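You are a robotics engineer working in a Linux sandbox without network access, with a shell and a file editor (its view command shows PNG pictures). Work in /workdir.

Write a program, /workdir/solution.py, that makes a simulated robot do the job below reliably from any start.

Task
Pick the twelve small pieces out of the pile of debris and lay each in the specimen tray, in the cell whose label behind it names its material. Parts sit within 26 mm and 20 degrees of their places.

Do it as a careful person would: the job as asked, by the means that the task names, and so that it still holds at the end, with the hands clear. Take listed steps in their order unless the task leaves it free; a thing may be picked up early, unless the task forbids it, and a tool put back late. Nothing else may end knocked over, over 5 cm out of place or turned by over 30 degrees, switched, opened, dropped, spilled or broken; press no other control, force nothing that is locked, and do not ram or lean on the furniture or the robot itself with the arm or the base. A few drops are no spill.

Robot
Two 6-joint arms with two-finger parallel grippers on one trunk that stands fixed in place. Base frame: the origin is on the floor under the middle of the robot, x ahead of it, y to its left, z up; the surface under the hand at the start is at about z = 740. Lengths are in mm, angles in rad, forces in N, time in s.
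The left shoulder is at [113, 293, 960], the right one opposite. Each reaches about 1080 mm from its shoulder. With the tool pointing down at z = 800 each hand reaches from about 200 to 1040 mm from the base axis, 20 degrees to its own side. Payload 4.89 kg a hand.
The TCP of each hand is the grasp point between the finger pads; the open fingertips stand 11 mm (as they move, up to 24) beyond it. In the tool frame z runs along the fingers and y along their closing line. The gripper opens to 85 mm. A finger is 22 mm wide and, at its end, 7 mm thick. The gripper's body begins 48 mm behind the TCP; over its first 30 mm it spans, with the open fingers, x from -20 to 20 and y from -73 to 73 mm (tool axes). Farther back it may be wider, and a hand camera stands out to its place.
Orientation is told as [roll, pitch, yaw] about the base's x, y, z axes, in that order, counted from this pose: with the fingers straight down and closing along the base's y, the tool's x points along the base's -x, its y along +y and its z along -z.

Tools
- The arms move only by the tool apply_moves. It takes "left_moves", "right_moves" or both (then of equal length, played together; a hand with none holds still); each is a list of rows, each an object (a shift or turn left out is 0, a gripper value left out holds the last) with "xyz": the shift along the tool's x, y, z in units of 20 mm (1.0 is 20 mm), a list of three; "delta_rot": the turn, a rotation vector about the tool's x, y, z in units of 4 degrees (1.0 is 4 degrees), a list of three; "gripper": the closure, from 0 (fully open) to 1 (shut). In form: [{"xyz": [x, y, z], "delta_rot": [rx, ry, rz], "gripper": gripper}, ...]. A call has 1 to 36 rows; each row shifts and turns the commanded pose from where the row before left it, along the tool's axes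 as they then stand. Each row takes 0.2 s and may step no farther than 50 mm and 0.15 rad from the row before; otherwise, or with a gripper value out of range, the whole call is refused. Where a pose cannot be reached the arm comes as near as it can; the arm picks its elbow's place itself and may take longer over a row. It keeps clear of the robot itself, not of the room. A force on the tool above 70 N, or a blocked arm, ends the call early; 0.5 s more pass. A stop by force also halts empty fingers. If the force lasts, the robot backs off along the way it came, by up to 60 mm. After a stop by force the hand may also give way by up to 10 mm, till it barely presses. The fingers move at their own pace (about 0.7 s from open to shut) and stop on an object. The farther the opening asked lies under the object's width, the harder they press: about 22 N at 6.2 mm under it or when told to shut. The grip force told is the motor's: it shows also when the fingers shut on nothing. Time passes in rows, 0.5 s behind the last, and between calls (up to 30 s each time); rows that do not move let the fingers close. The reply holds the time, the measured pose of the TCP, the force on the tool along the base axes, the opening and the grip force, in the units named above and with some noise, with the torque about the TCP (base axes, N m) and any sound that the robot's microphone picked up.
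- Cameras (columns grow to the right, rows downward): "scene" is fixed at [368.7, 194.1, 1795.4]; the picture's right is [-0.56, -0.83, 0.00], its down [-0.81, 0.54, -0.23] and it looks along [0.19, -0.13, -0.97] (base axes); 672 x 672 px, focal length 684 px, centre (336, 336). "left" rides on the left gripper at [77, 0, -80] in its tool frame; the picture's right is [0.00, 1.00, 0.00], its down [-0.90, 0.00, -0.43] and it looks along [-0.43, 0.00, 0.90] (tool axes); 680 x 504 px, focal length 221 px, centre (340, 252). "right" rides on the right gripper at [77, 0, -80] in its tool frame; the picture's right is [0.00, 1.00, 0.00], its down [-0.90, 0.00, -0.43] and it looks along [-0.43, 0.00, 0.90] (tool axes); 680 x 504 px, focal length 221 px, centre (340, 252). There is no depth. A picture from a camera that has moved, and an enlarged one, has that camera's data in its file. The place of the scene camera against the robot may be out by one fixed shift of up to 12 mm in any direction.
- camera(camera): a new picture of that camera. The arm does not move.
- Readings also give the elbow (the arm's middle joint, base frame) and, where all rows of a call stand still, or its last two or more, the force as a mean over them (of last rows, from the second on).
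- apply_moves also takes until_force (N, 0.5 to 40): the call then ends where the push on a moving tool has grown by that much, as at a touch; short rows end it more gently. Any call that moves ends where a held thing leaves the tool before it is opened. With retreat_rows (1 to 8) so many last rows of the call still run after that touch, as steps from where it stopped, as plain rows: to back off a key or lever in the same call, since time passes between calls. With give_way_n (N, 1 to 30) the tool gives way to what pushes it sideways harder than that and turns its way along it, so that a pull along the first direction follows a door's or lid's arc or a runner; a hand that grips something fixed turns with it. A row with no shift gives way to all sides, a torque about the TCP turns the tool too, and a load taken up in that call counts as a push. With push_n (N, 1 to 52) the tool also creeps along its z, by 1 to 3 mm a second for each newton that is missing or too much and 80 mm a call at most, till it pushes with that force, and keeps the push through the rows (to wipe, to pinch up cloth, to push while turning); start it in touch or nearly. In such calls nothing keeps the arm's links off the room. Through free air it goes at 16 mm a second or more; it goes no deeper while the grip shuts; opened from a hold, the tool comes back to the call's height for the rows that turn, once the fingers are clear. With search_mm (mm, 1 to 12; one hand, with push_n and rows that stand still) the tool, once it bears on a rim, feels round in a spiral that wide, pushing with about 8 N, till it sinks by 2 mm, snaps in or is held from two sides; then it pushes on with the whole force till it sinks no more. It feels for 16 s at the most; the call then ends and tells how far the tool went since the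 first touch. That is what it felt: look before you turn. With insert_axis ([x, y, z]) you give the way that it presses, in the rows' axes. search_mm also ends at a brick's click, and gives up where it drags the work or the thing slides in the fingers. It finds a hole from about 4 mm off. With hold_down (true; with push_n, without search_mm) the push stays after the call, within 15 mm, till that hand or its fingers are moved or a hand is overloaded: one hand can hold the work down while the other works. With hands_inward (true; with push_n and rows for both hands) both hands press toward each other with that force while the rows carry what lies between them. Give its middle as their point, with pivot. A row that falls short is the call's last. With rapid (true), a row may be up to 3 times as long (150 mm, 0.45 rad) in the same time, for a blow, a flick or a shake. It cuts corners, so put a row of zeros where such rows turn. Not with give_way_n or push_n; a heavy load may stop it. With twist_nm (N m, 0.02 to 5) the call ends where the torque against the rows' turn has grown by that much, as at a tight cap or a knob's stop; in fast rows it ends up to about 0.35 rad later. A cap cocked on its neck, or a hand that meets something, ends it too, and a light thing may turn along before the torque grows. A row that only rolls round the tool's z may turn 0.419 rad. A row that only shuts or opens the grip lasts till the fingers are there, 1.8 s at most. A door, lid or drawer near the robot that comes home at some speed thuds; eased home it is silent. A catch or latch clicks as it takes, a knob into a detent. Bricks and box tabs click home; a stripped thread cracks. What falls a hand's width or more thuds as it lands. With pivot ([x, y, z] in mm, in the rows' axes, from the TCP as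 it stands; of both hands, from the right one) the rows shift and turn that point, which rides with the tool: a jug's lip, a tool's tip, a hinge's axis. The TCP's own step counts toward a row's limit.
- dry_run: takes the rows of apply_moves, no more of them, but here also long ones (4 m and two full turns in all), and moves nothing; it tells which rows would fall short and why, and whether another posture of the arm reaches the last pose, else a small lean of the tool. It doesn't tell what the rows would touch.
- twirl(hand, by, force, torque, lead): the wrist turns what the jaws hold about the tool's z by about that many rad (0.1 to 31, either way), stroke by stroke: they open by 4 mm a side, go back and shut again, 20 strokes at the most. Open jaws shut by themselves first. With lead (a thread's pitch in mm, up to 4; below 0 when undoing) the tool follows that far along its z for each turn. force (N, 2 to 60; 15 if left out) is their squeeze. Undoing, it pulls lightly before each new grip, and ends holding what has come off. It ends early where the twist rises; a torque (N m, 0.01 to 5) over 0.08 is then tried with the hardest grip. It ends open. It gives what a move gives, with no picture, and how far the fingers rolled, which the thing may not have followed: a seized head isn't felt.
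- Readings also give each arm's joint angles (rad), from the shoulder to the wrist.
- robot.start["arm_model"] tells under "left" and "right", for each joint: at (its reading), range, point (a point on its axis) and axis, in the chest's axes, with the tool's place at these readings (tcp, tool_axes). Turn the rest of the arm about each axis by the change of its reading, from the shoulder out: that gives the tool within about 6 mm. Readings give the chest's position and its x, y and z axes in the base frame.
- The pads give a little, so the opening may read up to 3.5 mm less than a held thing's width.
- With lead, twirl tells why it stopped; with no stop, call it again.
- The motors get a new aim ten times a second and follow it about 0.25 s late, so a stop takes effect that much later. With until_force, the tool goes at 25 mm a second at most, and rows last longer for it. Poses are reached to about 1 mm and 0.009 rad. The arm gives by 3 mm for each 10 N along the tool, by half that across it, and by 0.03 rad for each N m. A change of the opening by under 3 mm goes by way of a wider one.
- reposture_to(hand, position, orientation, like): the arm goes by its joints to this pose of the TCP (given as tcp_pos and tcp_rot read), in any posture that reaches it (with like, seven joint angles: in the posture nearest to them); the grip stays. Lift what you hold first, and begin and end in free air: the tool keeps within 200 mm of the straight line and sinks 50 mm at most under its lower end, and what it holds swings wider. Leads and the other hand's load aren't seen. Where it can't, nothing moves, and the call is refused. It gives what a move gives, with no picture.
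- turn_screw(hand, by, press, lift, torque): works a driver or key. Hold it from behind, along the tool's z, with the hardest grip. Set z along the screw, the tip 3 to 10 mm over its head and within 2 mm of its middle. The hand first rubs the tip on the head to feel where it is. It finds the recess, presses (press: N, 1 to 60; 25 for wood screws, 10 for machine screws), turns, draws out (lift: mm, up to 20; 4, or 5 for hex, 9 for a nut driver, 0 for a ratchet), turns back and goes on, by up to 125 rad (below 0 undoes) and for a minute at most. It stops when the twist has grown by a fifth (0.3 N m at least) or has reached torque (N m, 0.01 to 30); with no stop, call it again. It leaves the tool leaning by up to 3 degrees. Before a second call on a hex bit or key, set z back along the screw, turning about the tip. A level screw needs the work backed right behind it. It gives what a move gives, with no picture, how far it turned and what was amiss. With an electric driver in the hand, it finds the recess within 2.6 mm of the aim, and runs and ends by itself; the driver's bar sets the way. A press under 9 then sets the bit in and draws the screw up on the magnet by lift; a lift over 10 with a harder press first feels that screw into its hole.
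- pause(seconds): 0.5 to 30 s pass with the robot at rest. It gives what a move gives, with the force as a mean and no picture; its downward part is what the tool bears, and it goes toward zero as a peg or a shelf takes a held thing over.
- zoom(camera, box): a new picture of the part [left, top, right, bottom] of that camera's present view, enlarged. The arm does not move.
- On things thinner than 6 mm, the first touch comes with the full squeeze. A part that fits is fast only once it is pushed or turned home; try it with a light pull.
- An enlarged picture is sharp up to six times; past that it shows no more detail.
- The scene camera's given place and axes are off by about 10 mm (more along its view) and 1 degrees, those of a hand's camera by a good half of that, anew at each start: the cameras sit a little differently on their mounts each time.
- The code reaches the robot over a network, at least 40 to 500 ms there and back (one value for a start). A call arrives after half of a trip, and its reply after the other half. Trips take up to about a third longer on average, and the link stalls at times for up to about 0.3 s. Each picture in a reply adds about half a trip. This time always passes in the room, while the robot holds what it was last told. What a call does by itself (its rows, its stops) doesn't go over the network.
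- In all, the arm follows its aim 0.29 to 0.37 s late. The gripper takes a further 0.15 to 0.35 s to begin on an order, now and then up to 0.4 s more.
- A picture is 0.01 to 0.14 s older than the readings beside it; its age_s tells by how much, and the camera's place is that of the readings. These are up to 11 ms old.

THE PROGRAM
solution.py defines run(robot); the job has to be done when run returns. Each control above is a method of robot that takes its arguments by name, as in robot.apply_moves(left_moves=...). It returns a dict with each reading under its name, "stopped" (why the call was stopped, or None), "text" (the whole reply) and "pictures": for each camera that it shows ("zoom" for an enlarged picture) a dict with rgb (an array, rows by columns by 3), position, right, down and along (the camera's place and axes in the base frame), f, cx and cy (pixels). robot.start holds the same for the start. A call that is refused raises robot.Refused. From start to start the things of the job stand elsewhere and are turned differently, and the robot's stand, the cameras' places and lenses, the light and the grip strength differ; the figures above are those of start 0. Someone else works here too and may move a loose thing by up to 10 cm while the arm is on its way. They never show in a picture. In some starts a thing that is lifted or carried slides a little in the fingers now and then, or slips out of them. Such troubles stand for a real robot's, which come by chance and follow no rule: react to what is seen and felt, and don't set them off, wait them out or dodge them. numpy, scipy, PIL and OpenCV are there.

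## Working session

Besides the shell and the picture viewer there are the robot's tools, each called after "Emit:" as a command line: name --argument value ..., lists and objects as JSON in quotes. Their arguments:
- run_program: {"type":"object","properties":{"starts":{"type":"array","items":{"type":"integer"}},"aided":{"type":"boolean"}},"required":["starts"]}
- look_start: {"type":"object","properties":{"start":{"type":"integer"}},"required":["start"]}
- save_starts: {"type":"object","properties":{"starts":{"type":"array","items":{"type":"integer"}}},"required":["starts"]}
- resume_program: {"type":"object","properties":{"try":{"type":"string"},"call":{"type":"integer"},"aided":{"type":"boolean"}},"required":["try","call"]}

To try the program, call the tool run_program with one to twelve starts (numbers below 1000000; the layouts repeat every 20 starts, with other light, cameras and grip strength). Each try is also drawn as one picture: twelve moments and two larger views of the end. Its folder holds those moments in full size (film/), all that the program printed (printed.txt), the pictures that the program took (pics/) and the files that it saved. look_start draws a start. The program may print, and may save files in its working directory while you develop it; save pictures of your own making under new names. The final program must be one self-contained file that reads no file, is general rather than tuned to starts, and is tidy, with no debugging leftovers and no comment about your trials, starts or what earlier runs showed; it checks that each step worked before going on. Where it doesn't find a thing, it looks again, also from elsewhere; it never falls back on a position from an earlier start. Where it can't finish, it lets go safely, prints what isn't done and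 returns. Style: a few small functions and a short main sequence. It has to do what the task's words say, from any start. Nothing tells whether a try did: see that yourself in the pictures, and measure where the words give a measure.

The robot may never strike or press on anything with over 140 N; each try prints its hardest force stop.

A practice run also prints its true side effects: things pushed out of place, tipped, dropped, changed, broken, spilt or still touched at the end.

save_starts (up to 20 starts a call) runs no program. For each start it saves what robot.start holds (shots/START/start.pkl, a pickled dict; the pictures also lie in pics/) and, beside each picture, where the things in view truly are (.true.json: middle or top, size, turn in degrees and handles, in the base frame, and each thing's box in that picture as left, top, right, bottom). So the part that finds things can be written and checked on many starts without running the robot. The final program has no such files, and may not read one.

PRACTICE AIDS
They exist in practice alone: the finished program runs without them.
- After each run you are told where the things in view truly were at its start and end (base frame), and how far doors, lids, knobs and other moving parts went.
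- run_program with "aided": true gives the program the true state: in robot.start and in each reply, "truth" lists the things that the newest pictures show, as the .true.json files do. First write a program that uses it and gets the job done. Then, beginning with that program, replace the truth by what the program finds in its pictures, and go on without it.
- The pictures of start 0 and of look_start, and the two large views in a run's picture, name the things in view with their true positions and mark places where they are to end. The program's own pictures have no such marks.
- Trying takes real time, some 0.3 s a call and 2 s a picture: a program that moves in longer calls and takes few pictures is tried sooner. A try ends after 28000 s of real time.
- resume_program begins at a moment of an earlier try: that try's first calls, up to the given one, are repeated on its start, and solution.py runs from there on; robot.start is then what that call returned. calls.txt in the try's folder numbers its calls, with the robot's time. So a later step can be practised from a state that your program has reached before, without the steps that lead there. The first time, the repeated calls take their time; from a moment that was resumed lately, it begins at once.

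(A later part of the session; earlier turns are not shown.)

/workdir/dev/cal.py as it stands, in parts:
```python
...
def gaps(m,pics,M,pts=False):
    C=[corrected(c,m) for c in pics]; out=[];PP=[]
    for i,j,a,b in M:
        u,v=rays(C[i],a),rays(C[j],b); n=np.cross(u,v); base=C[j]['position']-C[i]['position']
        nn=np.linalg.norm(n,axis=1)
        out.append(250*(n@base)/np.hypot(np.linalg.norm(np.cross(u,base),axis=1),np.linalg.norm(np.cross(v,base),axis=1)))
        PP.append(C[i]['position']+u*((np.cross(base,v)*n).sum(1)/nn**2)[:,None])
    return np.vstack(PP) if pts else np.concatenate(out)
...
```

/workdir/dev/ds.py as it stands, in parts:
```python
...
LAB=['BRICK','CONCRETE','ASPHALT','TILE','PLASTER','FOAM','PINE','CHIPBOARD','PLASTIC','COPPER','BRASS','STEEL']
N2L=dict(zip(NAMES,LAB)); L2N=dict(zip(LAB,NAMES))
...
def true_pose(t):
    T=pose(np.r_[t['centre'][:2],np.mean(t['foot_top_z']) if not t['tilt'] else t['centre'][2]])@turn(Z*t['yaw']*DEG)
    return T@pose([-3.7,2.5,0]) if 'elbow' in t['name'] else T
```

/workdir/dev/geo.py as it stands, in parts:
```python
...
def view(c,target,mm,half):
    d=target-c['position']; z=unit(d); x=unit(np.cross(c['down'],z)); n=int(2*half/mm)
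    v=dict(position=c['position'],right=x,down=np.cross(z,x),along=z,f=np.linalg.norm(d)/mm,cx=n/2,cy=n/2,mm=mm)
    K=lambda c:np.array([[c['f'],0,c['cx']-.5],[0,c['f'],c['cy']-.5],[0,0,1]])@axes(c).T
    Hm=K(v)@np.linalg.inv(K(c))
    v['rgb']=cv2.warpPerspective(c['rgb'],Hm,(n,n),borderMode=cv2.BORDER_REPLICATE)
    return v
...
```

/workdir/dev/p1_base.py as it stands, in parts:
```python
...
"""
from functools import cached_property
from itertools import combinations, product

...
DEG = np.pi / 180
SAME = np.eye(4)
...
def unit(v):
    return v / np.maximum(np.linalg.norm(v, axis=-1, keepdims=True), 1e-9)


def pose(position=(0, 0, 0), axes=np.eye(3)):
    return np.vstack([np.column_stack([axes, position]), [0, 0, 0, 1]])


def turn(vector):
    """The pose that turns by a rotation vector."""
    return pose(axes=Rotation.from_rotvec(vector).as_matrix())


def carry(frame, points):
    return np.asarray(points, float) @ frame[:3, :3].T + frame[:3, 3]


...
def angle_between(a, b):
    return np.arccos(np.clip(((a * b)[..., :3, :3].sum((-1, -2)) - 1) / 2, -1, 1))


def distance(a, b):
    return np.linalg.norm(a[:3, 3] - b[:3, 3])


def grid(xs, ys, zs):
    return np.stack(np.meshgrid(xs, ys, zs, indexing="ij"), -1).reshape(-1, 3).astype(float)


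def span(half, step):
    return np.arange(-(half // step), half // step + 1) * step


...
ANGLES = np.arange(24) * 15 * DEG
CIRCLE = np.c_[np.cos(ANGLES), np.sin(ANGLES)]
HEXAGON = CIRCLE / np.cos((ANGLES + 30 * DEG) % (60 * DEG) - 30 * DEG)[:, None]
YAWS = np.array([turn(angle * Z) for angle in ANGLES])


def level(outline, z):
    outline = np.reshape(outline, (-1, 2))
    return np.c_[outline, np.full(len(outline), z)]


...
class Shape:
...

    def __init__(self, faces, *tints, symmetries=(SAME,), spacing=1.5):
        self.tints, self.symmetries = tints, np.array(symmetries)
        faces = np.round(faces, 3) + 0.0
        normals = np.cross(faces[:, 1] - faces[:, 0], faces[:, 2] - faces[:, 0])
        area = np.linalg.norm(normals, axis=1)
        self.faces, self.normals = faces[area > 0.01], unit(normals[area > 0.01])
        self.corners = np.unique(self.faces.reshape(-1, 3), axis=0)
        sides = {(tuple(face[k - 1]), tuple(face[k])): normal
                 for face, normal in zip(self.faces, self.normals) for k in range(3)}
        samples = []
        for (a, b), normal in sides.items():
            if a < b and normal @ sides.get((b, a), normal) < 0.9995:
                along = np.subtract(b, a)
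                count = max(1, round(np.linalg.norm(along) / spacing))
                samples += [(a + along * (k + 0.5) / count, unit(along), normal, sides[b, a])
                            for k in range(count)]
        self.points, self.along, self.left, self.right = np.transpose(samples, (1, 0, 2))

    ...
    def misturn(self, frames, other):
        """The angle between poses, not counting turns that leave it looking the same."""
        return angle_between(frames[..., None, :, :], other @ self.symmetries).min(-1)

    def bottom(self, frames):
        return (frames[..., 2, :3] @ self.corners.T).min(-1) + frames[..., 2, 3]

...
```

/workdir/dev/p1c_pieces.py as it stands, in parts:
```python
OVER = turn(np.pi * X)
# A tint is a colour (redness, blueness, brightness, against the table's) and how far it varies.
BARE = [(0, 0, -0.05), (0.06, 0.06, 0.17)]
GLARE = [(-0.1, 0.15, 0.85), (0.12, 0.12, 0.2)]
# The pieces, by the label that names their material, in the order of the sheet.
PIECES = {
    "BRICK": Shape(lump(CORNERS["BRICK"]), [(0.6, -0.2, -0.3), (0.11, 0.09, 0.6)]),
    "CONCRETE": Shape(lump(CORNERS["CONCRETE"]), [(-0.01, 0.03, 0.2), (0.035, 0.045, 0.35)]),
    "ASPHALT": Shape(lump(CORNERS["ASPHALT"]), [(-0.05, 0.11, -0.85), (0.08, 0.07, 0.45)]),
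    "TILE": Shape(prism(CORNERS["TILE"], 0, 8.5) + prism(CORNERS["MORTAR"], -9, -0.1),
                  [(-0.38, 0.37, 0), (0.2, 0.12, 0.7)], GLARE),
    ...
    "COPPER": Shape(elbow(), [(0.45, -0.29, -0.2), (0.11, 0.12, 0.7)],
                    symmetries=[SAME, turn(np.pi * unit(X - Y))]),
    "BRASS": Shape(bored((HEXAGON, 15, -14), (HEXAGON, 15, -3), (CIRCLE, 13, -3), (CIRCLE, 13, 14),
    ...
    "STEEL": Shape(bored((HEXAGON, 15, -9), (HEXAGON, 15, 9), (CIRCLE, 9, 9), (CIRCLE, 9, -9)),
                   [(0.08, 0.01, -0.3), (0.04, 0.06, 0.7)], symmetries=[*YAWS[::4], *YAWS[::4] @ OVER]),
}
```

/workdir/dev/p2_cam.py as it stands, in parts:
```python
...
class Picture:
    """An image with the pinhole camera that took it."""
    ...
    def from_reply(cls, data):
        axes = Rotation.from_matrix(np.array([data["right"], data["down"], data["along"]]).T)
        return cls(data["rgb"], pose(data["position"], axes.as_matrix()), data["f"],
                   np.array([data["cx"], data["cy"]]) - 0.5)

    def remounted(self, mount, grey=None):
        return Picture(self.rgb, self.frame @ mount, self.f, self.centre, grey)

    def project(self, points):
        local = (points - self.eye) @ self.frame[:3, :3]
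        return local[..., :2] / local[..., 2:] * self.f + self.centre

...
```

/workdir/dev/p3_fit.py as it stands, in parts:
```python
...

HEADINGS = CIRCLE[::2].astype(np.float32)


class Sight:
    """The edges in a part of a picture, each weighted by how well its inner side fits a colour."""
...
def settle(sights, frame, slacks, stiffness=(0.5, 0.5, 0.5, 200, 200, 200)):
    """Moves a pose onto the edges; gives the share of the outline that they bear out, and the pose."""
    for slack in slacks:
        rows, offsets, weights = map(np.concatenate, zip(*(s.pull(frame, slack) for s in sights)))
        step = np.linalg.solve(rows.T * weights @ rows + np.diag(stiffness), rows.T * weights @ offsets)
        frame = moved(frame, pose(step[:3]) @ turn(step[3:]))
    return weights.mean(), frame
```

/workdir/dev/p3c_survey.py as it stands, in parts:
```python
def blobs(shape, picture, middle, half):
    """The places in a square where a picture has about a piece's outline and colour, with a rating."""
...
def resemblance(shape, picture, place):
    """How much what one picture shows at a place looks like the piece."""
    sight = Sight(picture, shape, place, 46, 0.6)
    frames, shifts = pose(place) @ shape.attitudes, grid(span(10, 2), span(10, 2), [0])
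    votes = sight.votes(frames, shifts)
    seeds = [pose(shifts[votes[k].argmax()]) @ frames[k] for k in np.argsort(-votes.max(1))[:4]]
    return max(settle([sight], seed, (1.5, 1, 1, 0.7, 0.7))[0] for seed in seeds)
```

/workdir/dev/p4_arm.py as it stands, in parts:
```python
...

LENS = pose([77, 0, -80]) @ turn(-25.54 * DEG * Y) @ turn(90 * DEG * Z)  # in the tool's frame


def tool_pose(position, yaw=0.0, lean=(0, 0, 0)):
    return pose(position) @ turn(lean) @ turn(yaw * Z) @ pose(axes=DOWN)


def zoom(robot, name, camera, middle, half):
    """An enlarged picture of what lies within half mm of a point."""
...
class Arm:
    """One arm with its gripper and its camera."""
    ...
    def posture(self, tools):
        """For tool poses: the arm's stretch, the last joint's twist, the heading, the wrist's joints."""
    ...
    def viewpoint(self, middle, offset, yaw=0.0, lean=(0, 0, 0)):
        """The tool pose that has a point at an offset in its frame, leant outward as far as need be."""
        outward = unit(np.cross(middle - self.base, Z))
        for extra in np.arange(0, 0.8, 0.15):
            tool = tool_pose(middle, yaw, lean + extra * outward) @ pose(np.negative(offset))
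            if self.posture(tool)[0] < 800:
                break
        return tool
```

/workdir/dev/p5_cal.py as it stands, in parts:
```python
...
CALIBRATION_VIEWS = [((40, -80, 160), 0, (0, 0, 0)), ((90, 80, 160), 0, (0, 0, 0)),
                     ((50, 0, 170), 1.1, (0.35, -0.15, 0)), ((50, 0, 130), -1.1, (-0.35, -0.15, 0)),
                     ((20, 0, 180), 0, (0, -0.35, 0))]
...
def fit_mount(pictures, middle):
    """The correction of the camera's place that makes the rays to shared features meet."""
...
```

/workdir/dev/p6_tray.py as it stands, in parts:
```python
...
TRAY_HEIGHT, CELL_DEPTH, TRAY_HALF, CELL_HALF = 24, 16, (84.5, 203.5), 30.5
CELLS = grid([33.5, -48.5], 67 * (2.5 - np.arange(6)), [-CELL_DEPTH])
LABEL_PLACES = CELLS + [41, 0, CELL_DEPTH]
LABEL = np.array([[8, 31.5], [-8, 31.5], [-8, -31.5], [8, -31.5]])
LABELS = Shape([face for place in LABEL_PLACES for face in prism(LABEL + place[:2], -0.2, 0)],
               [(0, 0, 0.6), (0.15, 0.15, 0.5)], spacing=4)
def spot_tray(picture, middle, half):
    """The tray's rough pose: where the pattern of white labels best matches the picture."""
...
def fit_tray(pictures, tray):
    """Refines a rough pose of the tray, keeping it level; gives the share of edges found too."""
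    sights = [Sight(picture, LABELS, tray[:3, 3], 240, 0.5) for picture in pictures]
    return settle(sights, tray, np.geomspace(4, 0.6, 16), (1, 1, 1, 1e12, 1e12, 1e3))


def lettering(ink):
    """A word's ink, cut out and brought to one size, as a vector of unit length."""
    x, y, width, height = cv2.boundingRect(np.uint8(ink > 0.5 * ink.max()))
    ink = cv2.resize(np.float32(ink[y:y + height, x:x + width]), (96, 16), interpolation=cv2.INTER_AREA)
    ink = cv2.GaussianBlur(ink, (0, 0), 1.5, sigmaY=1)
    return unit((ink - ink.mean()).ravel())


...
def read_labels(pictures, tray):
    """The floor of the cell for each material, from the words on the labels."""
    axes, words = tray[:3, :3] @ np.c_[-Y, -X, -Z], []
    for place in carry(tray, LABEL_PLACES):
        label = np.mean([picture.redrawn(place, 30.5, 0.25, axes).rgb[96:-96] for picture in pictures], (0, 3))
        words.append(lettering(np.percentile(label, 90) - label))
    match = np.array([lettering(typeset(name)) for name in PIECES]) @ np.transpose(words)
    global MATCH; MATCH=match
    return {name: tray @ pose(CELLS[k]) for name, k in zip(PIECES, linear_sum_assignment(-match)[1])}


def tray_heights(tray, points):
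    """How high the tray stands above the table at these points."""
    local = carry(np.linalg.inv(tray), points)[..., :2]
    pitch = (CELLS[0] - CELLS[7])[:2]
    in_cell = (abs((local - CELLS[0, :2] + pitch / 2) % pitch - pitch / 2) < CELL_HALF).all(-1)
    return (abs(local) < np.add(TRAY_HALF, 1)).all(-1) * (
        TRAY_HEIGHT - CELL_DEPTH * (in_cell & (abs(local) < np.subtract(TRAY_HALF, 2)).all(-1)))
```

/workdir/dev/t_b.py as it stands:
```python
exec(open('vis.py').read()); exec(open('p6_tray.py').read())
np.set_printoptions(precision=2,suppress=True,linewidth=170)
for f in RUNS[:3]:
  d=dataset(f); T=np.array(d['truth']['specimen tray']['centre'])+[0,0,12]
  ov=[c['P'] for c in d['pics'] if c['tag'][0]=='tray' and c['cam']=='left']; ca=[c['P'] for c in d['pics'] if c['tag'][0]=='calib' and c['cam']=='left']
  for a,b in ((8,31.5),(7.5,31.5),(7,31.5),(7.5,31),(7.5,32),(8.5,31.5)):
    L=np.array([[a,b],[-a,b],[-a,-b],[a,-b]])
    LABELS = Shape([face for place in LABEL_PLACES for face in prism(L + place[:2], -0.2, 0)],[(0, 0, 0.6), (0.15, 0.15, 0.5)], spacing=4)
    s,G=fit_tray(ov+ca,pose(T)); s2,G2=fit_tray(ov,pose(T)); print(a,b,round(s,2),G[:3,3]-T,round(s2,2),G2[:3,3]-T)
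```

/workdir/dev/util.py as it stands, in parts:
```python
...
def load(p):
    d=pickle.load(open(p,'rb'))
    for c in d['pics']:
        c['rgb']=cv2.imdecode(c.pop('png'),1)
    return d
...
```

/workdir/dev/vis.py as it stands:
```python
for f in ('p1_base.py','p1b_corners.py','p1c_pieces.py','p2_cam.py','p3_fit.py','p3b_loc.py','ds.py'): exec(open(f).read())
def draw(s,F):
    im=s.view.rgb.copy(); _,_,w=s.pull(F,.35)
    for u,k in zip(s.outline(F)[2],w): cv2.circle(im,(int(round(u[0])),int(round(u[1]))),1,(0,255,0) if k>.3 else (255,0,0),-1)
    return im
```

```bash
cd /workdir/dev; export OMP_NUM_THREADS=1 OPENBLAS_NUM_THREADS=1; sed -i 's/for a,b in .*/for a,b in ((8.5,31.5),(9,31.5),(8.75,31.5),(8.75,31.75),(8.75,31.25),(9.5,31.5)):/' t_b.py; python t_b.py
```

```text
8.5 31.5 0.35 [-0.38  0.43  0.35] 0.68 [-0.34  0.69  0.96]
9 31.5 0.32 [-0.02  0.44  0.15] 0.57 [-0.23  0.66  0.62]
8.75 31.5 0.33 [-0.23  0.43  0.15] 0.65 [-0.26  0.68  0.84]
8.75 31.75 0.34 [-0.24  0.4   0.23] 0.66 [-0.26  0.66  0.83]
8.75 31.25 0.32 [-0.2   0.48 -0.05] 0.62 [-0.26  0.73  0.85]
9.5 31.5 0.29 [-0.81  0.23 -0.51] 0.69 [-1.29  0.66  0.93]
8.5 31.5 0.4 [-0.88 -0.04  0.66] 0.53 [-1.53  0.04  1.17]
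9 31.5 0.35 [-0.71  0.01  0.38] 0.64 [-1.53 -0.1  -0.03]
8.75 31.5 0.38 [-0.87 -0.03  0.61] 0.59 [-1.56 -0.01  0.79]
8.75 31.75 0.38 [-0.89 -0.06  0.66] 0.6 [-1.59 -0.04  0.8 ]
8.75 31.25 0.36 [-0.86  0.08  0.53] 0.55 [-1.54  0.1   0.66]
9.5 31.5 0.37 [-1.03 -0.21 -1.02] 0.64 [-1.38 -0.17 -0.51]
8.5 31.5 0.36 [-0.03 -0.13  1.03] 0.68 [ 0.07 -0.1   1.06]
9 31.5 0.34 [ 0.4  -0.13  0.87] 0.59 [-0.15 -0.04  0.54]
8.75 31.5 0.34 [ 0.2  -0.14  0.83] 0.68 [ 0.14 -0.12  0.93]
8.75 31.75 0.35 [ 0.18 -0.18  0.91] 0.7 [ 0.13 -0.14  0.98]
8.75 31.25 0.33 [ 0.22 -0.06  0.67] 0.65 [ 0.16 -0.03  0.79]
9.5 31.5 0.31 [-0.37 -0.23 -0.34] 0.69 [-0.81 -0.11  1.03]
```

```bash
cd /workdir/dev; cat t_sur.py; echo; cat t_loc.py; python - <<'E'
import json,glob,numpy as np
for s in range(20):
    t=json.load(open(f'../shots/{s}/pics/000_scene.true.json')) if glob.glob(f'../shots/{s}/pics/000_scene.true.json') else None
    if s==0: print(type(t), list(t)[:3] if t else glob.glob('../shots/0/*'))
E
cat mot.py | head -20
```

```text
exec(open('vis.py').read()); exec(open('p3c_survey.py').read())
for f in RUNS[int(sys.argv[1])::2]:
    d=dataset(f); tray=d['truth']['tray']; off=tray-np.array(d['truth']['specimen tray']['centre']); off[2]=0
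    tiles=[(c['P'],tray+[45+x,c['tag'][1]+y,14]) for c in d['pics'] if c['tag'][0]=='tile' for x in(-115,115) for y in(-80,80)]
    t0=time.time(); line=[]
    for n in [NAMES[i] for i in (1,4,6,7,8)]:
        l=N2L[n]; sh=PIECES[l]; T=np.array(d['truth'][n]['centre'])+off
        B=sorted([b for P,m in tiles for b in blobs(sh,P,m,115)],key=lambda b:-b[0]); K=[]
        for b in B[:100]:
            if all(np.linalg.norm(b[1]-k[1])>25 for k in K): K.append(b)
        K=K[:15]
        e=np.array([np.linalg.norm((b[1]-T)[:2]) for b in K]); i=np.flatnonzero(e<22)
        sc=np.array([resemblance(sh,P,p)+.35*c for c,p,P in K])
        line.append('%s %d:%.2f/%.2f'%(l[:5],i[0],sc[i[0]],np.r_[np.delete(sc,i),0].max()) if len(i) else l+' MISS')
    print(f[-2:],*line,'%.0fs'%(time.time()-t0),flush=True)

exec(open('vis.py').read())
rng=np.random.default_rng(0); bad=[]; R={l:[] for l in LAB}; TT=[]
for f in RUNS[int(sys.argv[1])::2]:
    d=dataset(f)
    for n in NAMES:
        t=d['truth'][n]; T=true_pose(t); l=N2L[n]; sh=PIECES[l]
        pics=[c['P'] for c in d['pics'] if c['tag'] in((n,'A'),(n,'B'))]
        if not pics: continue
        t0=time.time()
        fits,like,fine=locate(sh,pics,T[:3,3]+rng.uniform(-15,15,3),740); sc,F=fits[0]; TT.append(time.time()-t0)
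        alt=max([s for s,G in fits if sh.misturn(F,G)>.4]+[0])
        e=sh.misturn(F,T)/DEG-t['tilt']; tilt=np.degrees(np.arccos(F[2,2]))
        R[l].append((sc,sc-alt,like))
        if distance(F,T)>2.5 or abs(e)>4 or sc-alt<.04:
            print(f[-7:],l,'sc %.2f alt %.2f like %.2f'%(sc,alt,like),(F-T)[:3,3].round(1),'rot %.1f tilt %.0f/%d'%(e,tilt,t['tilt'])); bad+=[draw(s,F) for s in fine]
for l in LAB: print(l,np.min(R[l],0).round(2),np.mean(R[l],0).round(2))
print(np.mean(TT))
if bad: sheet(bad[:30],6,'ab'[int(sys.argv[1])]+'.png',(300,300))
<class 'dict'> ['time_s', 'things']
import numpy as np, cv2, pickle, time, json
from scipy.spatial.transform import Rotation as Rot
R0=np.diag([-1.,1,-1])
def rpy(r): return Rot.from_euler('xyz',r).as_matrix()@R0
CAM=np.array([77.,0,-80])
def proj(c,P):
    d=np.asarray(P,float)-c['position']
    z=d@c['along']
    return np.stack([c['cx']+c['f']*(d@c['right'])/z,c['cy']+c['f']*(d@c['down'])/z],-1)
class H:
    def __init__(s,robot):
        s.r=robot; s.st=robot.start; s.log=[]; s.truth={}; s.note(robot.start); s.out=open('log.txt','w')
    def note(s,r):
        for t in r.get('truth') or []: s.truth[t['name']]=t
    def pose(s,h): return np.array(s.st[h+'_tcp_pos'],float), rpy(s.st[h+'_tcp_rot'])
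    def rows(s,h,p,R,grip=None,step=45):
        p0,Ra=s.pose(h); p=np.array(p,float)
        e0=Rot.from_matrix(Ra@R0).as_euler('xyz'); e1=Rot.from_matrix(R@R0).as_euler('xyz')
        n=int(max(1,np.ceil(np.linalg.norm(p-p0)/step),np.ceil(np.linalg.norm(e1-e0)/0.13)))
        rows=[]
```

```bash
cd /workdir/dev; python - <<'E'
import re
s=open('p1_base.py').read()
s=s.replace('''from functools import cached_property
''','''from collections import namedtuple
from functools import cached_property
''')
s=s.replace('''def grid(xs, ys, zs):''','''def tilt(frame):
    return np.arccos(np.clip(frame[..., 2, 2], -1, 1))


def grid(xs, ys, zs):''')
s=s.replace('''YAWS = np.array([turn(angle * Z) for angle in ANGLES])
''','''YAWS = np.array([turn(angle * Z) for angle in ANGLES])
# A hold is a frame on a piece whose y is the line along which the fingers close.
ALONG_X, ALONG_Y, ALONG_Z = turn(90 * DEG * Z), SAME, turn(90 * DEG * X)
''')
s=s.replace('''    def __init__(self, faces, *tints, symmetries=(SAME,), spacing=1.5):
        self.tints, self.symmetries = tints, np.array(symmetries)
''','''    def __init__(self, faces, *tints, symmetries=(SAME,), holds=(ALONG_Y, ALONG_X, ALONG_Z), spacing=1.5):
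        self.tints, self.symmetries, self.holds = tints, np.array(symmetries), holds
''')
open('p1_base.py','w').write(s)
s=open('p1c_pieces.py').read()
s=s.replace('''BARE = [(0, 0, -0.05), (0.06, 0.06, 0.17)]
''','')
s=s.replace('''symmetries=[SAME, turn(np.pi * unit(X - Y))]),''','''symmetries=[SAME, turn(np.pi * unit(X - Y))], holds=[pose([-16, -9, 0]), ALONG_Z]),''')
s=s.replace('''[(0.08, 0.01, -0.3), (0.04, 0.06, 0.7)], symmetries=[*YAWS[::4], *YAWS[::4] @ OVER]),''','''[(0.08, 0.01, -0.3), (0.04, 0.06, 0.7)], symmetries=[*YAWS[::4], *YAWS[::4] @ OVER],
                   holds=[ALONG_X, ALONG_Y, ALONG_Z]),''')
open('p1c_pieces.py','w').write(s)
s=open('p6_tray.py').read()
s=s.replace('[[8, 31.5], [-8, 31.5], [-8, -31.5], [8, -31.5]]','[[8.5, 31.5], [-8.5, 31.5], [-8.5, -31.5], [8.5, -31.5]]').replace('place[:2], -0.2, 0)','place[:2], 0.3, 0.5)')
s=s.replace('''        words.append(lettering(np.percentile(label, 90) - label))
''','''        words.append(lettering(1 - label / cv2.morphologyEx(label, cv2.MORPH_CLOSE, np.ones((17, 17)))))
''').replace("    global MATCH; MATCH=match\n","").replace('[96:-96]','[94:-94]')
s=s.replace('''def lettering(ink):''','''def table_grey(pictures, tray):
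    """The table's colour as a camera sees it: the usual one in a band round the tray."""
    band = grid(span(130, 6), span(250, 6), [-TRAY_HEIGHT])
    band = carry(tray, band[(abs(band[:, :2]) > np.add(TRAY_HALF, 16)).any(1)])
    colours = np.vstack([cv2.remap(picture.rgb, np.float32([picture.project(band)]), None, cv2.INTER_NEAREST)[0]
                         for picture in pictures])
    return np.median(colours[colours.any(1)], 0)


def lettering(ink):''')
open('p6_tray.py','w').write(s)
s=open('p3_fit.py').read()
s=s.replace('''HEADINGS = CIRCLE[::2].astype(np.float32)
''','''HEADINGS = CIRCLE[::2].astype(np.float32)
COARSE = (2, 2, 1.5, 1.5, 1, 1, 0.7)  # how far off an edge may lie, step by step, in mm
FINE = (1.5, 1.5, 1.5, 1, 1, 1, 0.7, 0.7, 0.5, 0.5, 0.35, 0.35, 0.35)
''')
open('p3_fit.py','w').write(s)
E
cat > p3b_loc.py <<'E'
def distinct(shape, frames, count, mm, angle):
    kept = []
    for frame in frames:
        if len(kept) < count and all(distance(frame, other) > mm or shape.misturn(frame, other) > angle
                                     for other in kept):
            kept.append(frame)
    return kept


def locate(shape, pictures, place, table, expected=None):
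    """The pose near a place at which the pictures best show the piece, with the share of edges found."""
    def merit(fit):
        """A piece tends to lie upright or as it was laid, and it cannot lie below the table."""
        share, frame = fit
        return (share - 0.04 * (shape.misturn(YAWS, frame).min() > 45 * DEG)
                + 0.05 * (expected is not None and shape.misturn(frame, expected) < 45 * DEG)
                - 0.03 * max(0, table - 2.5 - shape.bottom(frame)))

    middle = np.r_[place[:2], table + 16]
    sights = [Sight(picture, shape, middle, 62, 0.6) for picture in pictures]
    frames, shifts = pose(middle) @ shape.attitudes, grid(span(24, 2), span(24, 2), np.arange(-8, 33, 4))
    votes = sum(sight.votes(frames, shifts) for sight in sights)
    votes[shape.bottom(frames)[:, None] + shifts[:, 2] < table - 4] = 0
    seeds = (pose(shifts[votes[k].argmax()]) @ frames[k] for k in np.argsort(-votes.max(1)))
    seeds = distinct(shape, seeds, 16, 6, 18 * DEG) + ([] if expected is None else [expected])
    fits = sorted((settle(sights, seed, COARSE) for seed in seeds), key=merit, reverse=True)
    seeds = distinct(shape, [frame for _, frame in fits], 5, 2, 8 * DEG)
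    sights = [Sight(picture, shape, seeds[0][:3, 3], 40, 0.2) for picture in pictures]
    best = max((settle(sights, seed, FINE) for seed in seeds), key=merit)
    seeds = [best[1] @ turn(v) for v in (*np.pi * np.eye(3), *level(CIRCLE[::6], 0) * 10 * DEG)]
    return max([best, *(settle(sights, seed, FINE) for seed in seeds)], key=merit)
E
cat >> p3c_survey.py <<'E'


def leads(shape, pictures, stretches, ruled_out):
    """Where wide pictures, one for each stretch of the table, may show the piece; the likeliest first."""
    found = [blob for picture, middle in zip(pictures, stretches) for corner in grid([-115, 115], [-80, 80], [0])
             for blob in blobs(shape, picture, middle + corner, 115)]
    taken, rated = list(ruled_out), []
    for rating, place, picture in sorted(found, key=lambda blob: -blob[0]):
        if len(rated) < 15 and all(np.hypot(*(place - other)[:2]) > 25 for other in taken):
            taken.append(place)
            rated.append((resemblance(shape, picture, place) + 0.35 * rating, place))
    return [place for _, place in sorted(rated, key=lambda lead: -lead[0])]
E
cat > p7_plan.py <<'E'
# ---------------------------------------------------------------- planning a move

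# Points on the outside of the hand; a finger's count across it, out from its pad and on from its tip.
FINGER = np.r_[grid(span(11, 5.5), [0, 3.5, 7], [0]), grid([-11, 11], [0, 11.5], [-6.5, -15, -25])]
BODY = np.r_[grid([-20, 20], [-73, 73], [-48]), grid([-40, 105], [-40, 40], [-75])]
WIDEST_IN_CELL = 41  # a wider grip leaves the fingers no room to open in a cell
LEAST_DEPTH = -2.5  # how far beyond a piece's middle the fingertips must at least reach

Grips = namedtuple("Grips", "frames widths gaps depths costs")
Move = namedtuple("Move", "arm start end rest width gap depth")


def fingertip(opening):
    """How far the fingertips stand beyond the TCP."""
    return 24 - ((opening - 15) / 19.4) ** 2


def grips_on(shape):
    """The ways to grip a piece; one that is shallow, cramped or on a second-best hold costs more."""
    ways = []
    for rank, hold in enumerate(shape.holds):
        across, along, _ = carry(np.linalg.inv(hold), shape.points).T
        width = np.ptp(along[abs(across) < 11])
        for pitch, yaw, shallow, gap in product(ANGLES, (0, np.pi), (0, 2.5, 5, 8, 11, 14), (12, 6)):
            depth = -shape.bottom(SAME) - 4 - shallow
            frame = hold @ turn(pitch * Y) @ tool_pose((fingertip(width) - depth) * Z, yaw)
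            if depth > LEAST_DEPTH:
                ways.append((frame, width, gap, depth, rank + (shallow / 6) ** 2 + (12 - gap) / 12))
    return Grips(*map(np.array, zip(*ways)))


def efforts(arms, tray, grips, openings, rest, support):
    """How awkward each grip is for each arm with the piece in a pose; infinite where it cannot be done."""
    costs = np.full((len(arms), len(openings)), np.inf)
    lean = np.pi - tilt(rest @ grips.frames)
    usable = lean < 62 * DEG
    tools, lean = rest @ grips.frames[usable], lean[usable]
    finger = FINGER + (np.outer(openings / 2, Y) + np.outer(fingertip(grips.widths), Z))[usable, None]
    fingers = np.hstack([finger, finger * [1, -1, 1]]) @ tools[:, :3, :3].transpose(0, 2, 1) + tools[:, None, :3, 3]
    table = tray[2, 3] - TRAY_HEIGHT
    free = (fingers[..., 2] > np.maximum(table + tray_heights(tray, fingers), support) + 2).all(1)
    body = (tools[:, 2, :3] @ BODY.T).min(1) + tools[:, 2, 3]
    for row, arm in zip(costs, arms):
        stretch, twist, _, joints = arm.posture(tools)
        height = np.minimum(body, joints[..., 2].min(1) - 65) - table
        strain = np.maximum([(stretch - 740) / 45, (300 - stretch) / 60, (70 - height) / 25], 0)
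        able = free & (stretch < FULL_STRETCH) & (stretch > 190) & (abs(twist) < 2.9) & (height > 35)
        row[usable] = np.where(able, 1.5 * lean ** 2 + 0.05 * twist ** 2 + (strain ** 2).sum(0), np.inf)
    return costs


def plan(arms, tray, shape, start, home, spots, failed):
    """The first move on the easiest way to the cell, which may lead over free spots on the table."""
    grips, table = grips_on(shape), tray[2, 3] - TRAY_HEIGHT
    picks = start @ shape.symmetries
    goals = [pose(shift) @ home @ same for shift in (0 * Z, *level(CIRCLE[::6], 0) * 3) for same in shape.symmetries]
    stops = [pose(spot - shape.bottom(lie) * Z) @ yaw @ lie
             for spot in spots for yaw in YAWS[::2] for lie in (turn(roll * X) for roll in ANGLES[::6])]
    wide = grips.widths + grips.gaps
    at_pick = np.array([efforts(arms, tray, grips, wide, pick, shape.bottom(start)) for pick in picks])
    at_rest = np.array([efforts(arms, tray, grips, grips.widths, goal, table) + distance(goal, home) / 10
                        + np.where(grips.widths > WIDEST_IN_CELL, np.inf, 0) for goal in goals]
                       + [efforts(arms, tray, grips, wide, stop, table) for stop in stops])
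    for tool in failed:
        tools = picks[:, None, None] @ grips.frames
        at_pick += 3 * ((abs(tools[..., :3, 1] @ tool[:3, 1]) > 0.9) & (tools[..., :3, 2] @ tool[:3, 2] > 0.9))
    onward = np.r_[np.zeros(len(goals)), np.full(len(stops), np.inf)]
    for _ in range(4):
        carrying = (at_rest + onward[:, None, None]).min(0) + grips.costs
        onward[len(goals):] = 2.5 + (at_rest[len(goals):] + carrying).min((1, 2))
    totals = at_pick + carrying
    pick, arm, k = np.unravel_index(totals.argmin(), totals.shape)
    rest = (goals + stops)[(at_rest[:, arm, k] + onward).argmin()]
    return totals.min(), Move(arms[arm], picks[pick] @ grips.frames[k], rest @ grips.frames[k], rest,
                              grips.widths[k], grips.gaps[k], grips.depths[k])
E
python - <<'E'
s=open('p4_arm.py').read()
s=s.replace('''  # in the tool's frame
''','''  # in the tool's frame
FULL_STRETCH = 800
''').replace("if self.posture(tool)[0] < 800:","if self.posture(tool)[0] < FULL_STRETCH:")
open('p4_arm.py','w').write(s)
E
cat > t_plan.py <<'E'
exec(open('vis.py').read())
for f in ('p6_tray.py','p4_arm.py','p7_plan.py'): exec(open(f).read())
import json
class R: start={}
arms=[Arm(R,s) for s in('left','right')]
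np.set_printoptions(precision=1,suppress=True,linewidth=170)
for s in range(int(sys.argv[1]),20,2):
    T={}
    for f in glob.glob(f'../shots/{s}/pics/*.true.json'):
        for t in json.load(open(f))['things']: T[t['name']]=t
    print(s,len([n for n in NAMES if n in T]),T.get('specimen tray',{}).get('centre'))
E
python t_plan.py 0; python t_plan.py 1; ls ../runs; ls ../runs/006_start21
```

```text
0 12 None
2 12 None
4 12 None
6 12 [700.0, -50.0, 752.0]
8 12 None
10 12 [749.0, 0.0, 752.0]
12 12 None
14 12 None
16 12 None
18 12 [700.0, -50.0, 752.0]
1 12 None
3 12 None
5 12 None
7 12 None
9 12 None
11 12 None
13 12 None
15 12 [650.0, 0.0, 752.0]
17 12 None
19 12 None
002_start0
003_start0
004_start0
005_start10
005_start19
005_start2
005_start4
005_start6
005_start9
006_start21
006_start22
006_start23
006_start27
006_start29
006_start30
006_start35
006_start38
007_start0
008_start20
009_start20
calls.txt
data.pkl
film
film.png
log.txt
mounts.pkl
pics
printed.txt
solution.py
```

```bash
cd /workdir/dev; export OMP_NUM_THREADS=1 OPENBLAS_NUM_THREADS=1; cat > t_plan.py <<'E'
exec(open('vis.py').read())
for f in ('p6_tray.py','p4_arm.py','p7_plan.py'): exec(open(f).read())
import json
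class R: start={}
arms=[Arm(R,s) for s in('left','right')]
np.set_printoptions(precision=0,suppress=True,linewidth=170)
for s in range(int(sys.argv[1]),20,2):
    T={}
    for f in glob.glob(f'../shots/{s}/pics/*.true.json'):
        for t in json.load(open(f))['things']: T[t['name']]=t
    st=pickle.load(open(f'../shots/{s}/start.pkl','rb'))
    r=spot_tray(Picture.from_reply(st['pictures']['scene']),np.array([600,0,764.]),600)
    tray=pose(np.r_[(r[:2,3]/50).round()*50,764]); out=[]; t0=time.time()
    P={N2L[n]:true_pose(T[n]) for n in NAMES}
    spots=[np.r_[P[N2L[n]][:2,3],740] for n in NAMES if T[n]['tilt']==0 and T[n]['foot_top_z'][0]<742]
    for k,l in enumerate(LAB):
        sh=PIECES[l]; A=P[l]
        if s==2 and l=='PINE': A=A@turn(X*np.pi/2)
        home=tray@pose(CELLS[k]-sh.bottom(SAME)*Z)
        c,m=plan(arms,tray,sh,A,home,[],[])
        o='%.1f'%c
        if c>3.5:
            c2,m=plan(arms,tray,sh,A,home,spots,[]); o+='>%s %.1f'%(l,c2)
        if c>1.5: o+='(%s %d/%d w%d d%d)'%(m.arm.side[0],180-tilt(m.start)/DEG,180-tilt(m.end)/DEG,m.width,m.depth)
        out.append(o)
    print(s,r[:2,3],*out,'%.0fs'%(time.time()-t0),flush=True)
E
python t_plan.py 0 > o0.txt 2>&1 & python t_plan.py 1 > o1.txt 2>&1; wait; cat o0.txt o1.txt
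```

```text
0 [458.  50.] 0.2 0.3 0.1 0.1 0.0 0.6 0.2 0.4 0.0 0.4 0.0 0.4 3s
2 [338. -30.] 0.2 0.0 0.1 0.1 0.1 0.8 inf>PINE inf(l 89/0 w26 d8) 0.1 0.0 0.3 0.9 0.6 4s
4 [342. -14.] 0.3 0.3 0.7 0.2 0.0 0.4 0.0 0.1 0.0 0.3 0.0 0.4 2s
6 [686. -78.] 0.2 0.2 0.0 0.5 0.4 1.9(r 29/30 w36 d9) 0.1 0.0 0.3 0.4 0.0 0.4 3s
8 [386.  -6.] 0.1 0.1 0.3 0.0 0.0 0.7 0.3 0.3 0.0 0.4 0.0 0.3 3s
10 [750.  -2.] 1.2 0.3 0.0 0.4 0.6 1.0 0.0 0.3 1.6(l 15/15 w40 d5) 0.8 0.5 0.2 2s
12 [ 410. -126.] 0.2 0.0 0.8 0.0 0.0 0.3 0.3 0.7 0.0 0.4 0.4 0.0 2s
14 [390.  74.] 0.1 0.7 0.3 0.3 0.3 0.0 2.7(l 0/0 w26 d8) 0.3 0.0 0.3 0.0 0.0 2s
16 [394.  30.] 0.1 0.8 0.1 0.1 0.1 0.1 0.5 0.5 0.0 0.5 0.0 0.5 2s
18 [710. -46.] 0.2 0.0 0.4 0.1 0.2 1.2 0.3 0.8 0.5 0.5 0.0 0.2 2s
1 [386. -50.] 0.1 0.6 0.4 0.3 0.0 0.0 0.1 0.3 0.0 0.4 0.4 0.4 3s
3 [406.  98.] 0.1 0.1 0.3 0.0 0.3 1.2 0.6 0.3 0.0 0.3 0.0 0.5 2s
5 [570. -18.] 0.1 0.0 0.0 0.0 0.1 0.0 0.3 0.1 0.0 0.4 0.0 0.0 2s
7 [442. 102.] 0.2 0.0 0.2 0.1 0.0 0.4 0.4 0.2 0.0 0.4 0.0 0.6 2s
9 [338. -86.] 0.3 0.1 0.8 0.1 0.1 0.6 0.0 0.1 0.0 0.3 0.0 1.5(r 14/15 w30 d2) 2s
11 [338.  14.] 0.1 0.3 0.0 0.2 0.1 0.7 0.3 0.1 0.0 0.3 0.0 0.4 3s
13 [406. -46.] 1.6(r 30/30 w31 d8) 0.1 0.1 0.5 0.0 0.2 0.1 0.7 0.0 0.5 0.0 0.2 2s
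15 [662.   2.] 0.4 0.1 0.4 0.0 0.1 0.2 0.0 0.2 0.0 0.5 0.0 0.0 2s
17 [374.  42.] 0.3 2.4(r 30/30 w34 d8) 0.1 0.0 0.3 0.1 0.9 0.7 0.0 0.3 0.0 1.9(r 15/15 w30 d2) 2s
19 [474.  10.] 0.3 0.4 0.0 0.4 0.1 1.2 0.2 0.3 0.0 0.4 0.0 0.0 2s
```

```bash
cd /workdir/dev; export OMP_NUM_THREADS=1 OPENBLAS_NUM_THREADS=1; python - <<'E'
s=open('p7_plan.py').read()
old=s[s.index("    fingers = np.hstack"):s.index("    for row, arm in zip")]
new='''    hand = np.hstack([finger, finger * [1, -1, 1], np.tile(BODY, (len(tools), 1, 1))])
    hand = hand @ tools[:, :3, :3].transpose(0, 2, 1) + tools[:, None, :3, 3]
    table, walls = tray[2, 3] - TRAY_HEIGHT, tray_heights(tray, hand)
    free = (hand[..., 2] > np.maximum(table + walls, support) + 2).all(1)
    body = (hand[..., 2] - 2 * TRAY_HEIGHT * (walls > 0))[:, -len(BODY):].min(1)
'''
s=s.replace(old,new).replace("(height > 35)","(height > 18)").replace("(70 - height) / 25","(60 - height) / 25")
open('p7_plan.py','w').write(s)
s=open('t_plan.py').read()
s=s.replace("for s in range(int(sys.argv[1]),20,2):","for s in map(int,sys.argv[1:]):").replace("m.width,m.depth)","m.width,m.depth)+str(np.array([*m.arm.posture(m.start)[:2],*m.arm.posture(m.end)[:2]])*[1,57,1,57])+str(m.start[:3,3])+str(m.rest[:3,3])+'\\n'")
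open('t_plan.py','w').write(s)
E
python t_plan.py 2 14 9 13 17 6 10
```

```text
2 [338. -30.] 1.2 1.0 1.0 1.0 2.6(l 0/0 w31 d5)[548. -76. 545.  48.][499. -72. 770.][ 384. -150.  760.]
 2.2(r 15/15 w36 d9)[ 685. -165.  330.   -9.][307. 399. 769.][ 384. -218.  764.]
 inf>PINE 10.4(l 60/30 w51 d3)[254.  30. 598. -47.][402. 363. 763.][ 512. -251.  752.]
 2.6(l 15/15 w36 d0)[657.  88. 289.  45.][ 292. -304.  771.][302.  50. 758.]
 1.1 1.3 1.9(l 15/15 w34 d7)[774.   1. 483.  59.][ 350. -476.  769.][ 298. -150.  762.]
 1.9(l 29/29 w30 d0)[294. -10. 601. -79.][303. 288. 769.][ 302. -214.  757.]
 4s
14 [390.  74.] 1.0 2.0(r 0/0 w34 d8)[ 778. -130.  572.  -45.][396. 399. 782.][434. 150. 763.]
 1.3 1.3 1.3 1.0 3.6>PINE 3.6(l 0/0 w26 d5)[234. 153. 236.  13.][411. 468. 770.][352. 218. 760.]
 1.3 1.0 1.3 1.0 1.0 4s
9 [338. -86.] 1.3 1.1 2.2(l 15/15 w33 d6)[768. -10. 436.  47.][ 316. -482.  769.][384. -66. 761.]
 1.1 1.1 2.0(r 15/15 w36 d9)[ 554. -123.  309.   -3.][280. 256. 769.][ 384. -268.  764.]
 1.0 1.1 1.1 1.4 1.0 2.3(l 29/30 w30 d0)[265. -14. 651. -78.][309. 411. 769.][ 302. -264.  757.]
 2s
13 [406. -46.] 2.8(r 30/30 w31 d6)[264. -34. 639. -32.][ 353. -566.  770.][436. 118. 763.]
 1.0 1.0 3.0(r 0/0 w33 d2)[552.  45. 389. -26.][520.  58. 770.][434. -84. 757.]
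 1.0 1.2 1.1 2.2(l 15/15 w36 d3)[ 729.   15.  407. -149.][ 361. -421.  769.][352.  50. 758.]
 1.1 1.5 1.0 0.8 2s
17 [374.  42.] 1.2 3.5>CONCRETE 3.5(r 30/30 w34 d6)[ 779. -153.  630.  -37.][335. 534. 770.][386. 150. 763.]
 1.1 1.0 1.3 2.6(r 0/0 w36 d9)[657. -68. 328. -25.][277. 315. 769.][ 384. -118.  764.]
 1.8(r 0/0 w26 d5)[777. 110. 572. -58.][500. 347. 782.][302. 218. 760.]
 3.7>CHIPBOARD 3.7(l 0/0 w36 d3)[ 563. -136.  243.   26.][ 296. -211.  769.][302. 150. 758.]
 1.1 1.3 1.0 2.4(l 30/30 w30 d0)[257. -12. 500. -83.][277. 525. 769.][ 302. -114.  757.]
 6s
6 [686. -78.] 1.2 1.2 1.0 2.9(l 0/0 w33 d2)[754. -75. 764.  30.][858.  91. 770.][ 734. -134.  757.]
 1.8(r 15/15 w31 d5)[739.  46. 535.  -8.][888. -75. 769.][ 734. -200.  760.]
 3.1(r 29/30 w36 d7)[768. 140. 726.  -1.][590. 368. 770.][ 736. -268.  764.]
 1.1 2.4(r 15/15 w36 d0)[412.  11. 561. -26.][ 644. -348.  771.][652.   0. 758.]
 1.3 1.4 1.0 1.8(l 15/15 w30 d2)[454. -25. 736.  11.][687. 374. 769.][ 652. -268.  757.]
 2s
10 [750.  -2.] 2.6(r 15/15 w31 d8)[ 628. -133.  774.  -32.][ 747. -426.  769.][784. 168. 763.]
 1.3 1.0 2.4(l 0/0 w33 d2)[792.  37. 746.  23.][910. 124. 770.][784. -34. 757.]
 4.3>PLASTER 4.3(r 15/15 w31 d5)[762.  24. 621. -15.][878.  23. 769.][ 784. -100.  760.]
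 2.5(l 15/15 w36 d9)[439. -54. 774.  32.][650. 301. 769.][ 784. -168.  764.]
 1.0 2.8(r 15/15 w36 d3)[465.  15. 776. 153.][ 679. -258.  769.][702. 100. 758.]
 3.5(l 15/15 w40 d5)[790. 159. 710. -21.][942.  47. 768.][702.  34. 760.]
 3.1(r 0/0 w22 d4)[ 762. -101.  653.   68.][ 896. -177.  770.][698. -34. 759.]
 2.0(r 15/15 w34 d7)[775.  58. 545. -17.][917. -71. 769.][ 698. -100.  762.]
 0.8 4s
```

```bash
cd /workdir/dev; export OMP_NUM_THREADS=1 OPENBLAS_NUM_THREADS=1; python - <<'E'
s=open('p7_plan.py').read()
old=s[s.index("    table, walls = tray"):s.index("    for row, arm in zip")]
new='''    table = tray[2, 3] - TRAY_HEIGHT
    room = hand[..., 2] - np.maximum(table + tray_heights(tray, hand), support)
    free = (room.min(1) > 2) & (room[:, -len(BODY):].min(1) > 18)
    body = hand[:, -len(BODY):, 2].min(1)
'''
s=s.replace(old,new)
open('p7_plan.py','w').write(s)
E
python t_plan.py 2 14 9 13 17 6 10
cat > p8_job.py <<'E'
# ---------------------------------------------------------------- the job

TABLE = 740  # its rough height, until it is measured
STRETCHES = grid([55], [-480, -160, 160, 480], [14 - TRAY_HEIGHT])  # of the table, in the tray's frame
CLOSE_VIEWS = [[((77, -60, 90), 0), ((45, 70, 90), 0)], [((70, -50, 80), 0.9), ((70, 50, 80), -0.9)]]
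DOUBTFUL, LIKELY, SURE = 0.36, 0.46, 0.5  # shares of a piece's edges that the pictures bear out


class Trouble(Exception):
    """Something that keeps the job from going on."""


class Job:
    """What is known of the table, and the steps that bring each piece to its cell."""

    def __init__(self, robot):
        self.robot, self.arms = robot, [Arm(robot, side) for side in ("left", "right")]
        self.table, self.tray, self.scene = TABLE, None, None
        self.homes, self.poses, self.spots, self.done = {}, {}, [], set()

    def clear(self, but=None):
        for arm in self.arms:
            if arm is not but:
                arm.park(self.table)

    def nearest_arm(self, place):
        arm = min(self.arms, key=lambda arm: np.linalg.norm(arm.base - place))
        self.clear(but=arm)
        return arm

    def calibrate(self, arm, rough):
        """Corrects a hand camera's place; gives the tray's pose as it sees it, and its pictures of it."""
        self.clear(but=arm)
        middle = carry(rough, [70, 130 * arm.sign, -TRAY_HEIGHT])
        pictures = [arm.view(middle, 120, *view) for view in CALIBRATION_VIEWS]
        correction = fit_mount(pictures, middle)
        arm.mount, arm.grey = arm.mount @ correction, table_grey(pictures, rough)
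        pictures = [picture.remounted(correction, arm.grey) for picture in pictures]
        whole = arm.view(rough[:3, 3], 190, (50, -40 * arm.sign, 190))
        return fit_tray([whole, *pictures], spot_tray(whole, rough[:3, 3], 280)), whole

    def prepare(self):
        """Finds the tray with all three cameras, until both hands agree on it, and reads its labels."""
        for _ in range(3):
            self.clear()
            scene = Picture.from_reply(self.robot.camera(camera="scene")["pictures"]["scene"])
            rough = spot_tray(scene, np.array([600, 0, TABLE + TRAY_HEIGHT]), 600)
            grey = table_grey([scene], rough)
            rough = fit_tray([zoom(self.robot, "scene", scene, rough[:3, 3], 250).remounted(SAME, grey)], rough)
            (left, right), pictures = zip(*(self.calibrate(arm, rough) for arm in self.arms))
            if distance(left, right) < 4 and angle_between(left, right) < DEG:
                self.tray = pose((left + right)[:3, 3] / 2, left[:3, :3])
                self.table = self.tray[2, 3] - TRAY_HEIGHT
                self.scene = scene, np.linalg.inv(rough @ np.linalg.inv(self.tray) @ scene.frame)
                for name, cell in read_labels(pictures, self.tray).items():
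                    self.homes[name] = cell @ pose(-PIECES[name].bottom(SAME) * Z)
                return
        raise Trouble("the tray was not found")
E
```

```text
2 [338. -30.] 0.2 0.0 0.1 0.1 0.1 0.8 inf>PINE 9.5(l 60/30 w51 d3)[254.  30. 327.  -9.][402. 363. 763.][515.  90. 752.]
 0.1 0.0 0.3 0.9 0.6 4s
14 [390.  74.] 0.1 0.7 0.3 0.3 0.3 0.0 2.7(l 0/0 w26 d8)[233. 153. 236.  13.][411. 468. 768.][352. 218. 760.]
 0.3 0.0 0.3 0.0 0.0 3s
9 [338. -86.] 0.3 0.1 0.8 0.1 0.1 0.6 0.0 0.1 0.0 0.3 0.0 1.5(r 14/15 w30 d2)[ 713. -115.  242.   20.][300. 406. 769.][ 302. -268.  757.]
 3s
13 [406. -46.] 1.4 0.1 0.1 0.5 0.0 0.2 0.1 0.7 0.0 0.5 0.0 0.2 3s
17 [374.  42.] 0.3 2.2(r 30/30 w34 d8)[ 780. -153.  627.  -37.][335. 535. 768.][384. 150. 763.]
 0.1 0.0 0.3 0.1 0.9 0.7 0.0 0.3 0.0 1.9(r 15/15 w30 d2)[ 790.   29.  330. -130.][269. 513. 769.][ 302. -118.  757.]
 3s
6 [686. -78.] 0.2 0.2 0.0 0.5 0.4 1.7(r 29/30 w36 d9)[768. 140. 722.  -1.][591. 368. 768.][ 734. -268.  764.]
 0.1 0.0 0.3 0.4 0.0 0.4 2s
10 [750.  -2.] 1.2 0.3 0.0 0.4 0.6 1.0 0.0 0.3 1.6(l 15/15 w40 d5)[789.  -4. 574. -26.][942.  46. 768.][702.  34. 760.]
 0.8 0.5 0.2 3s
```

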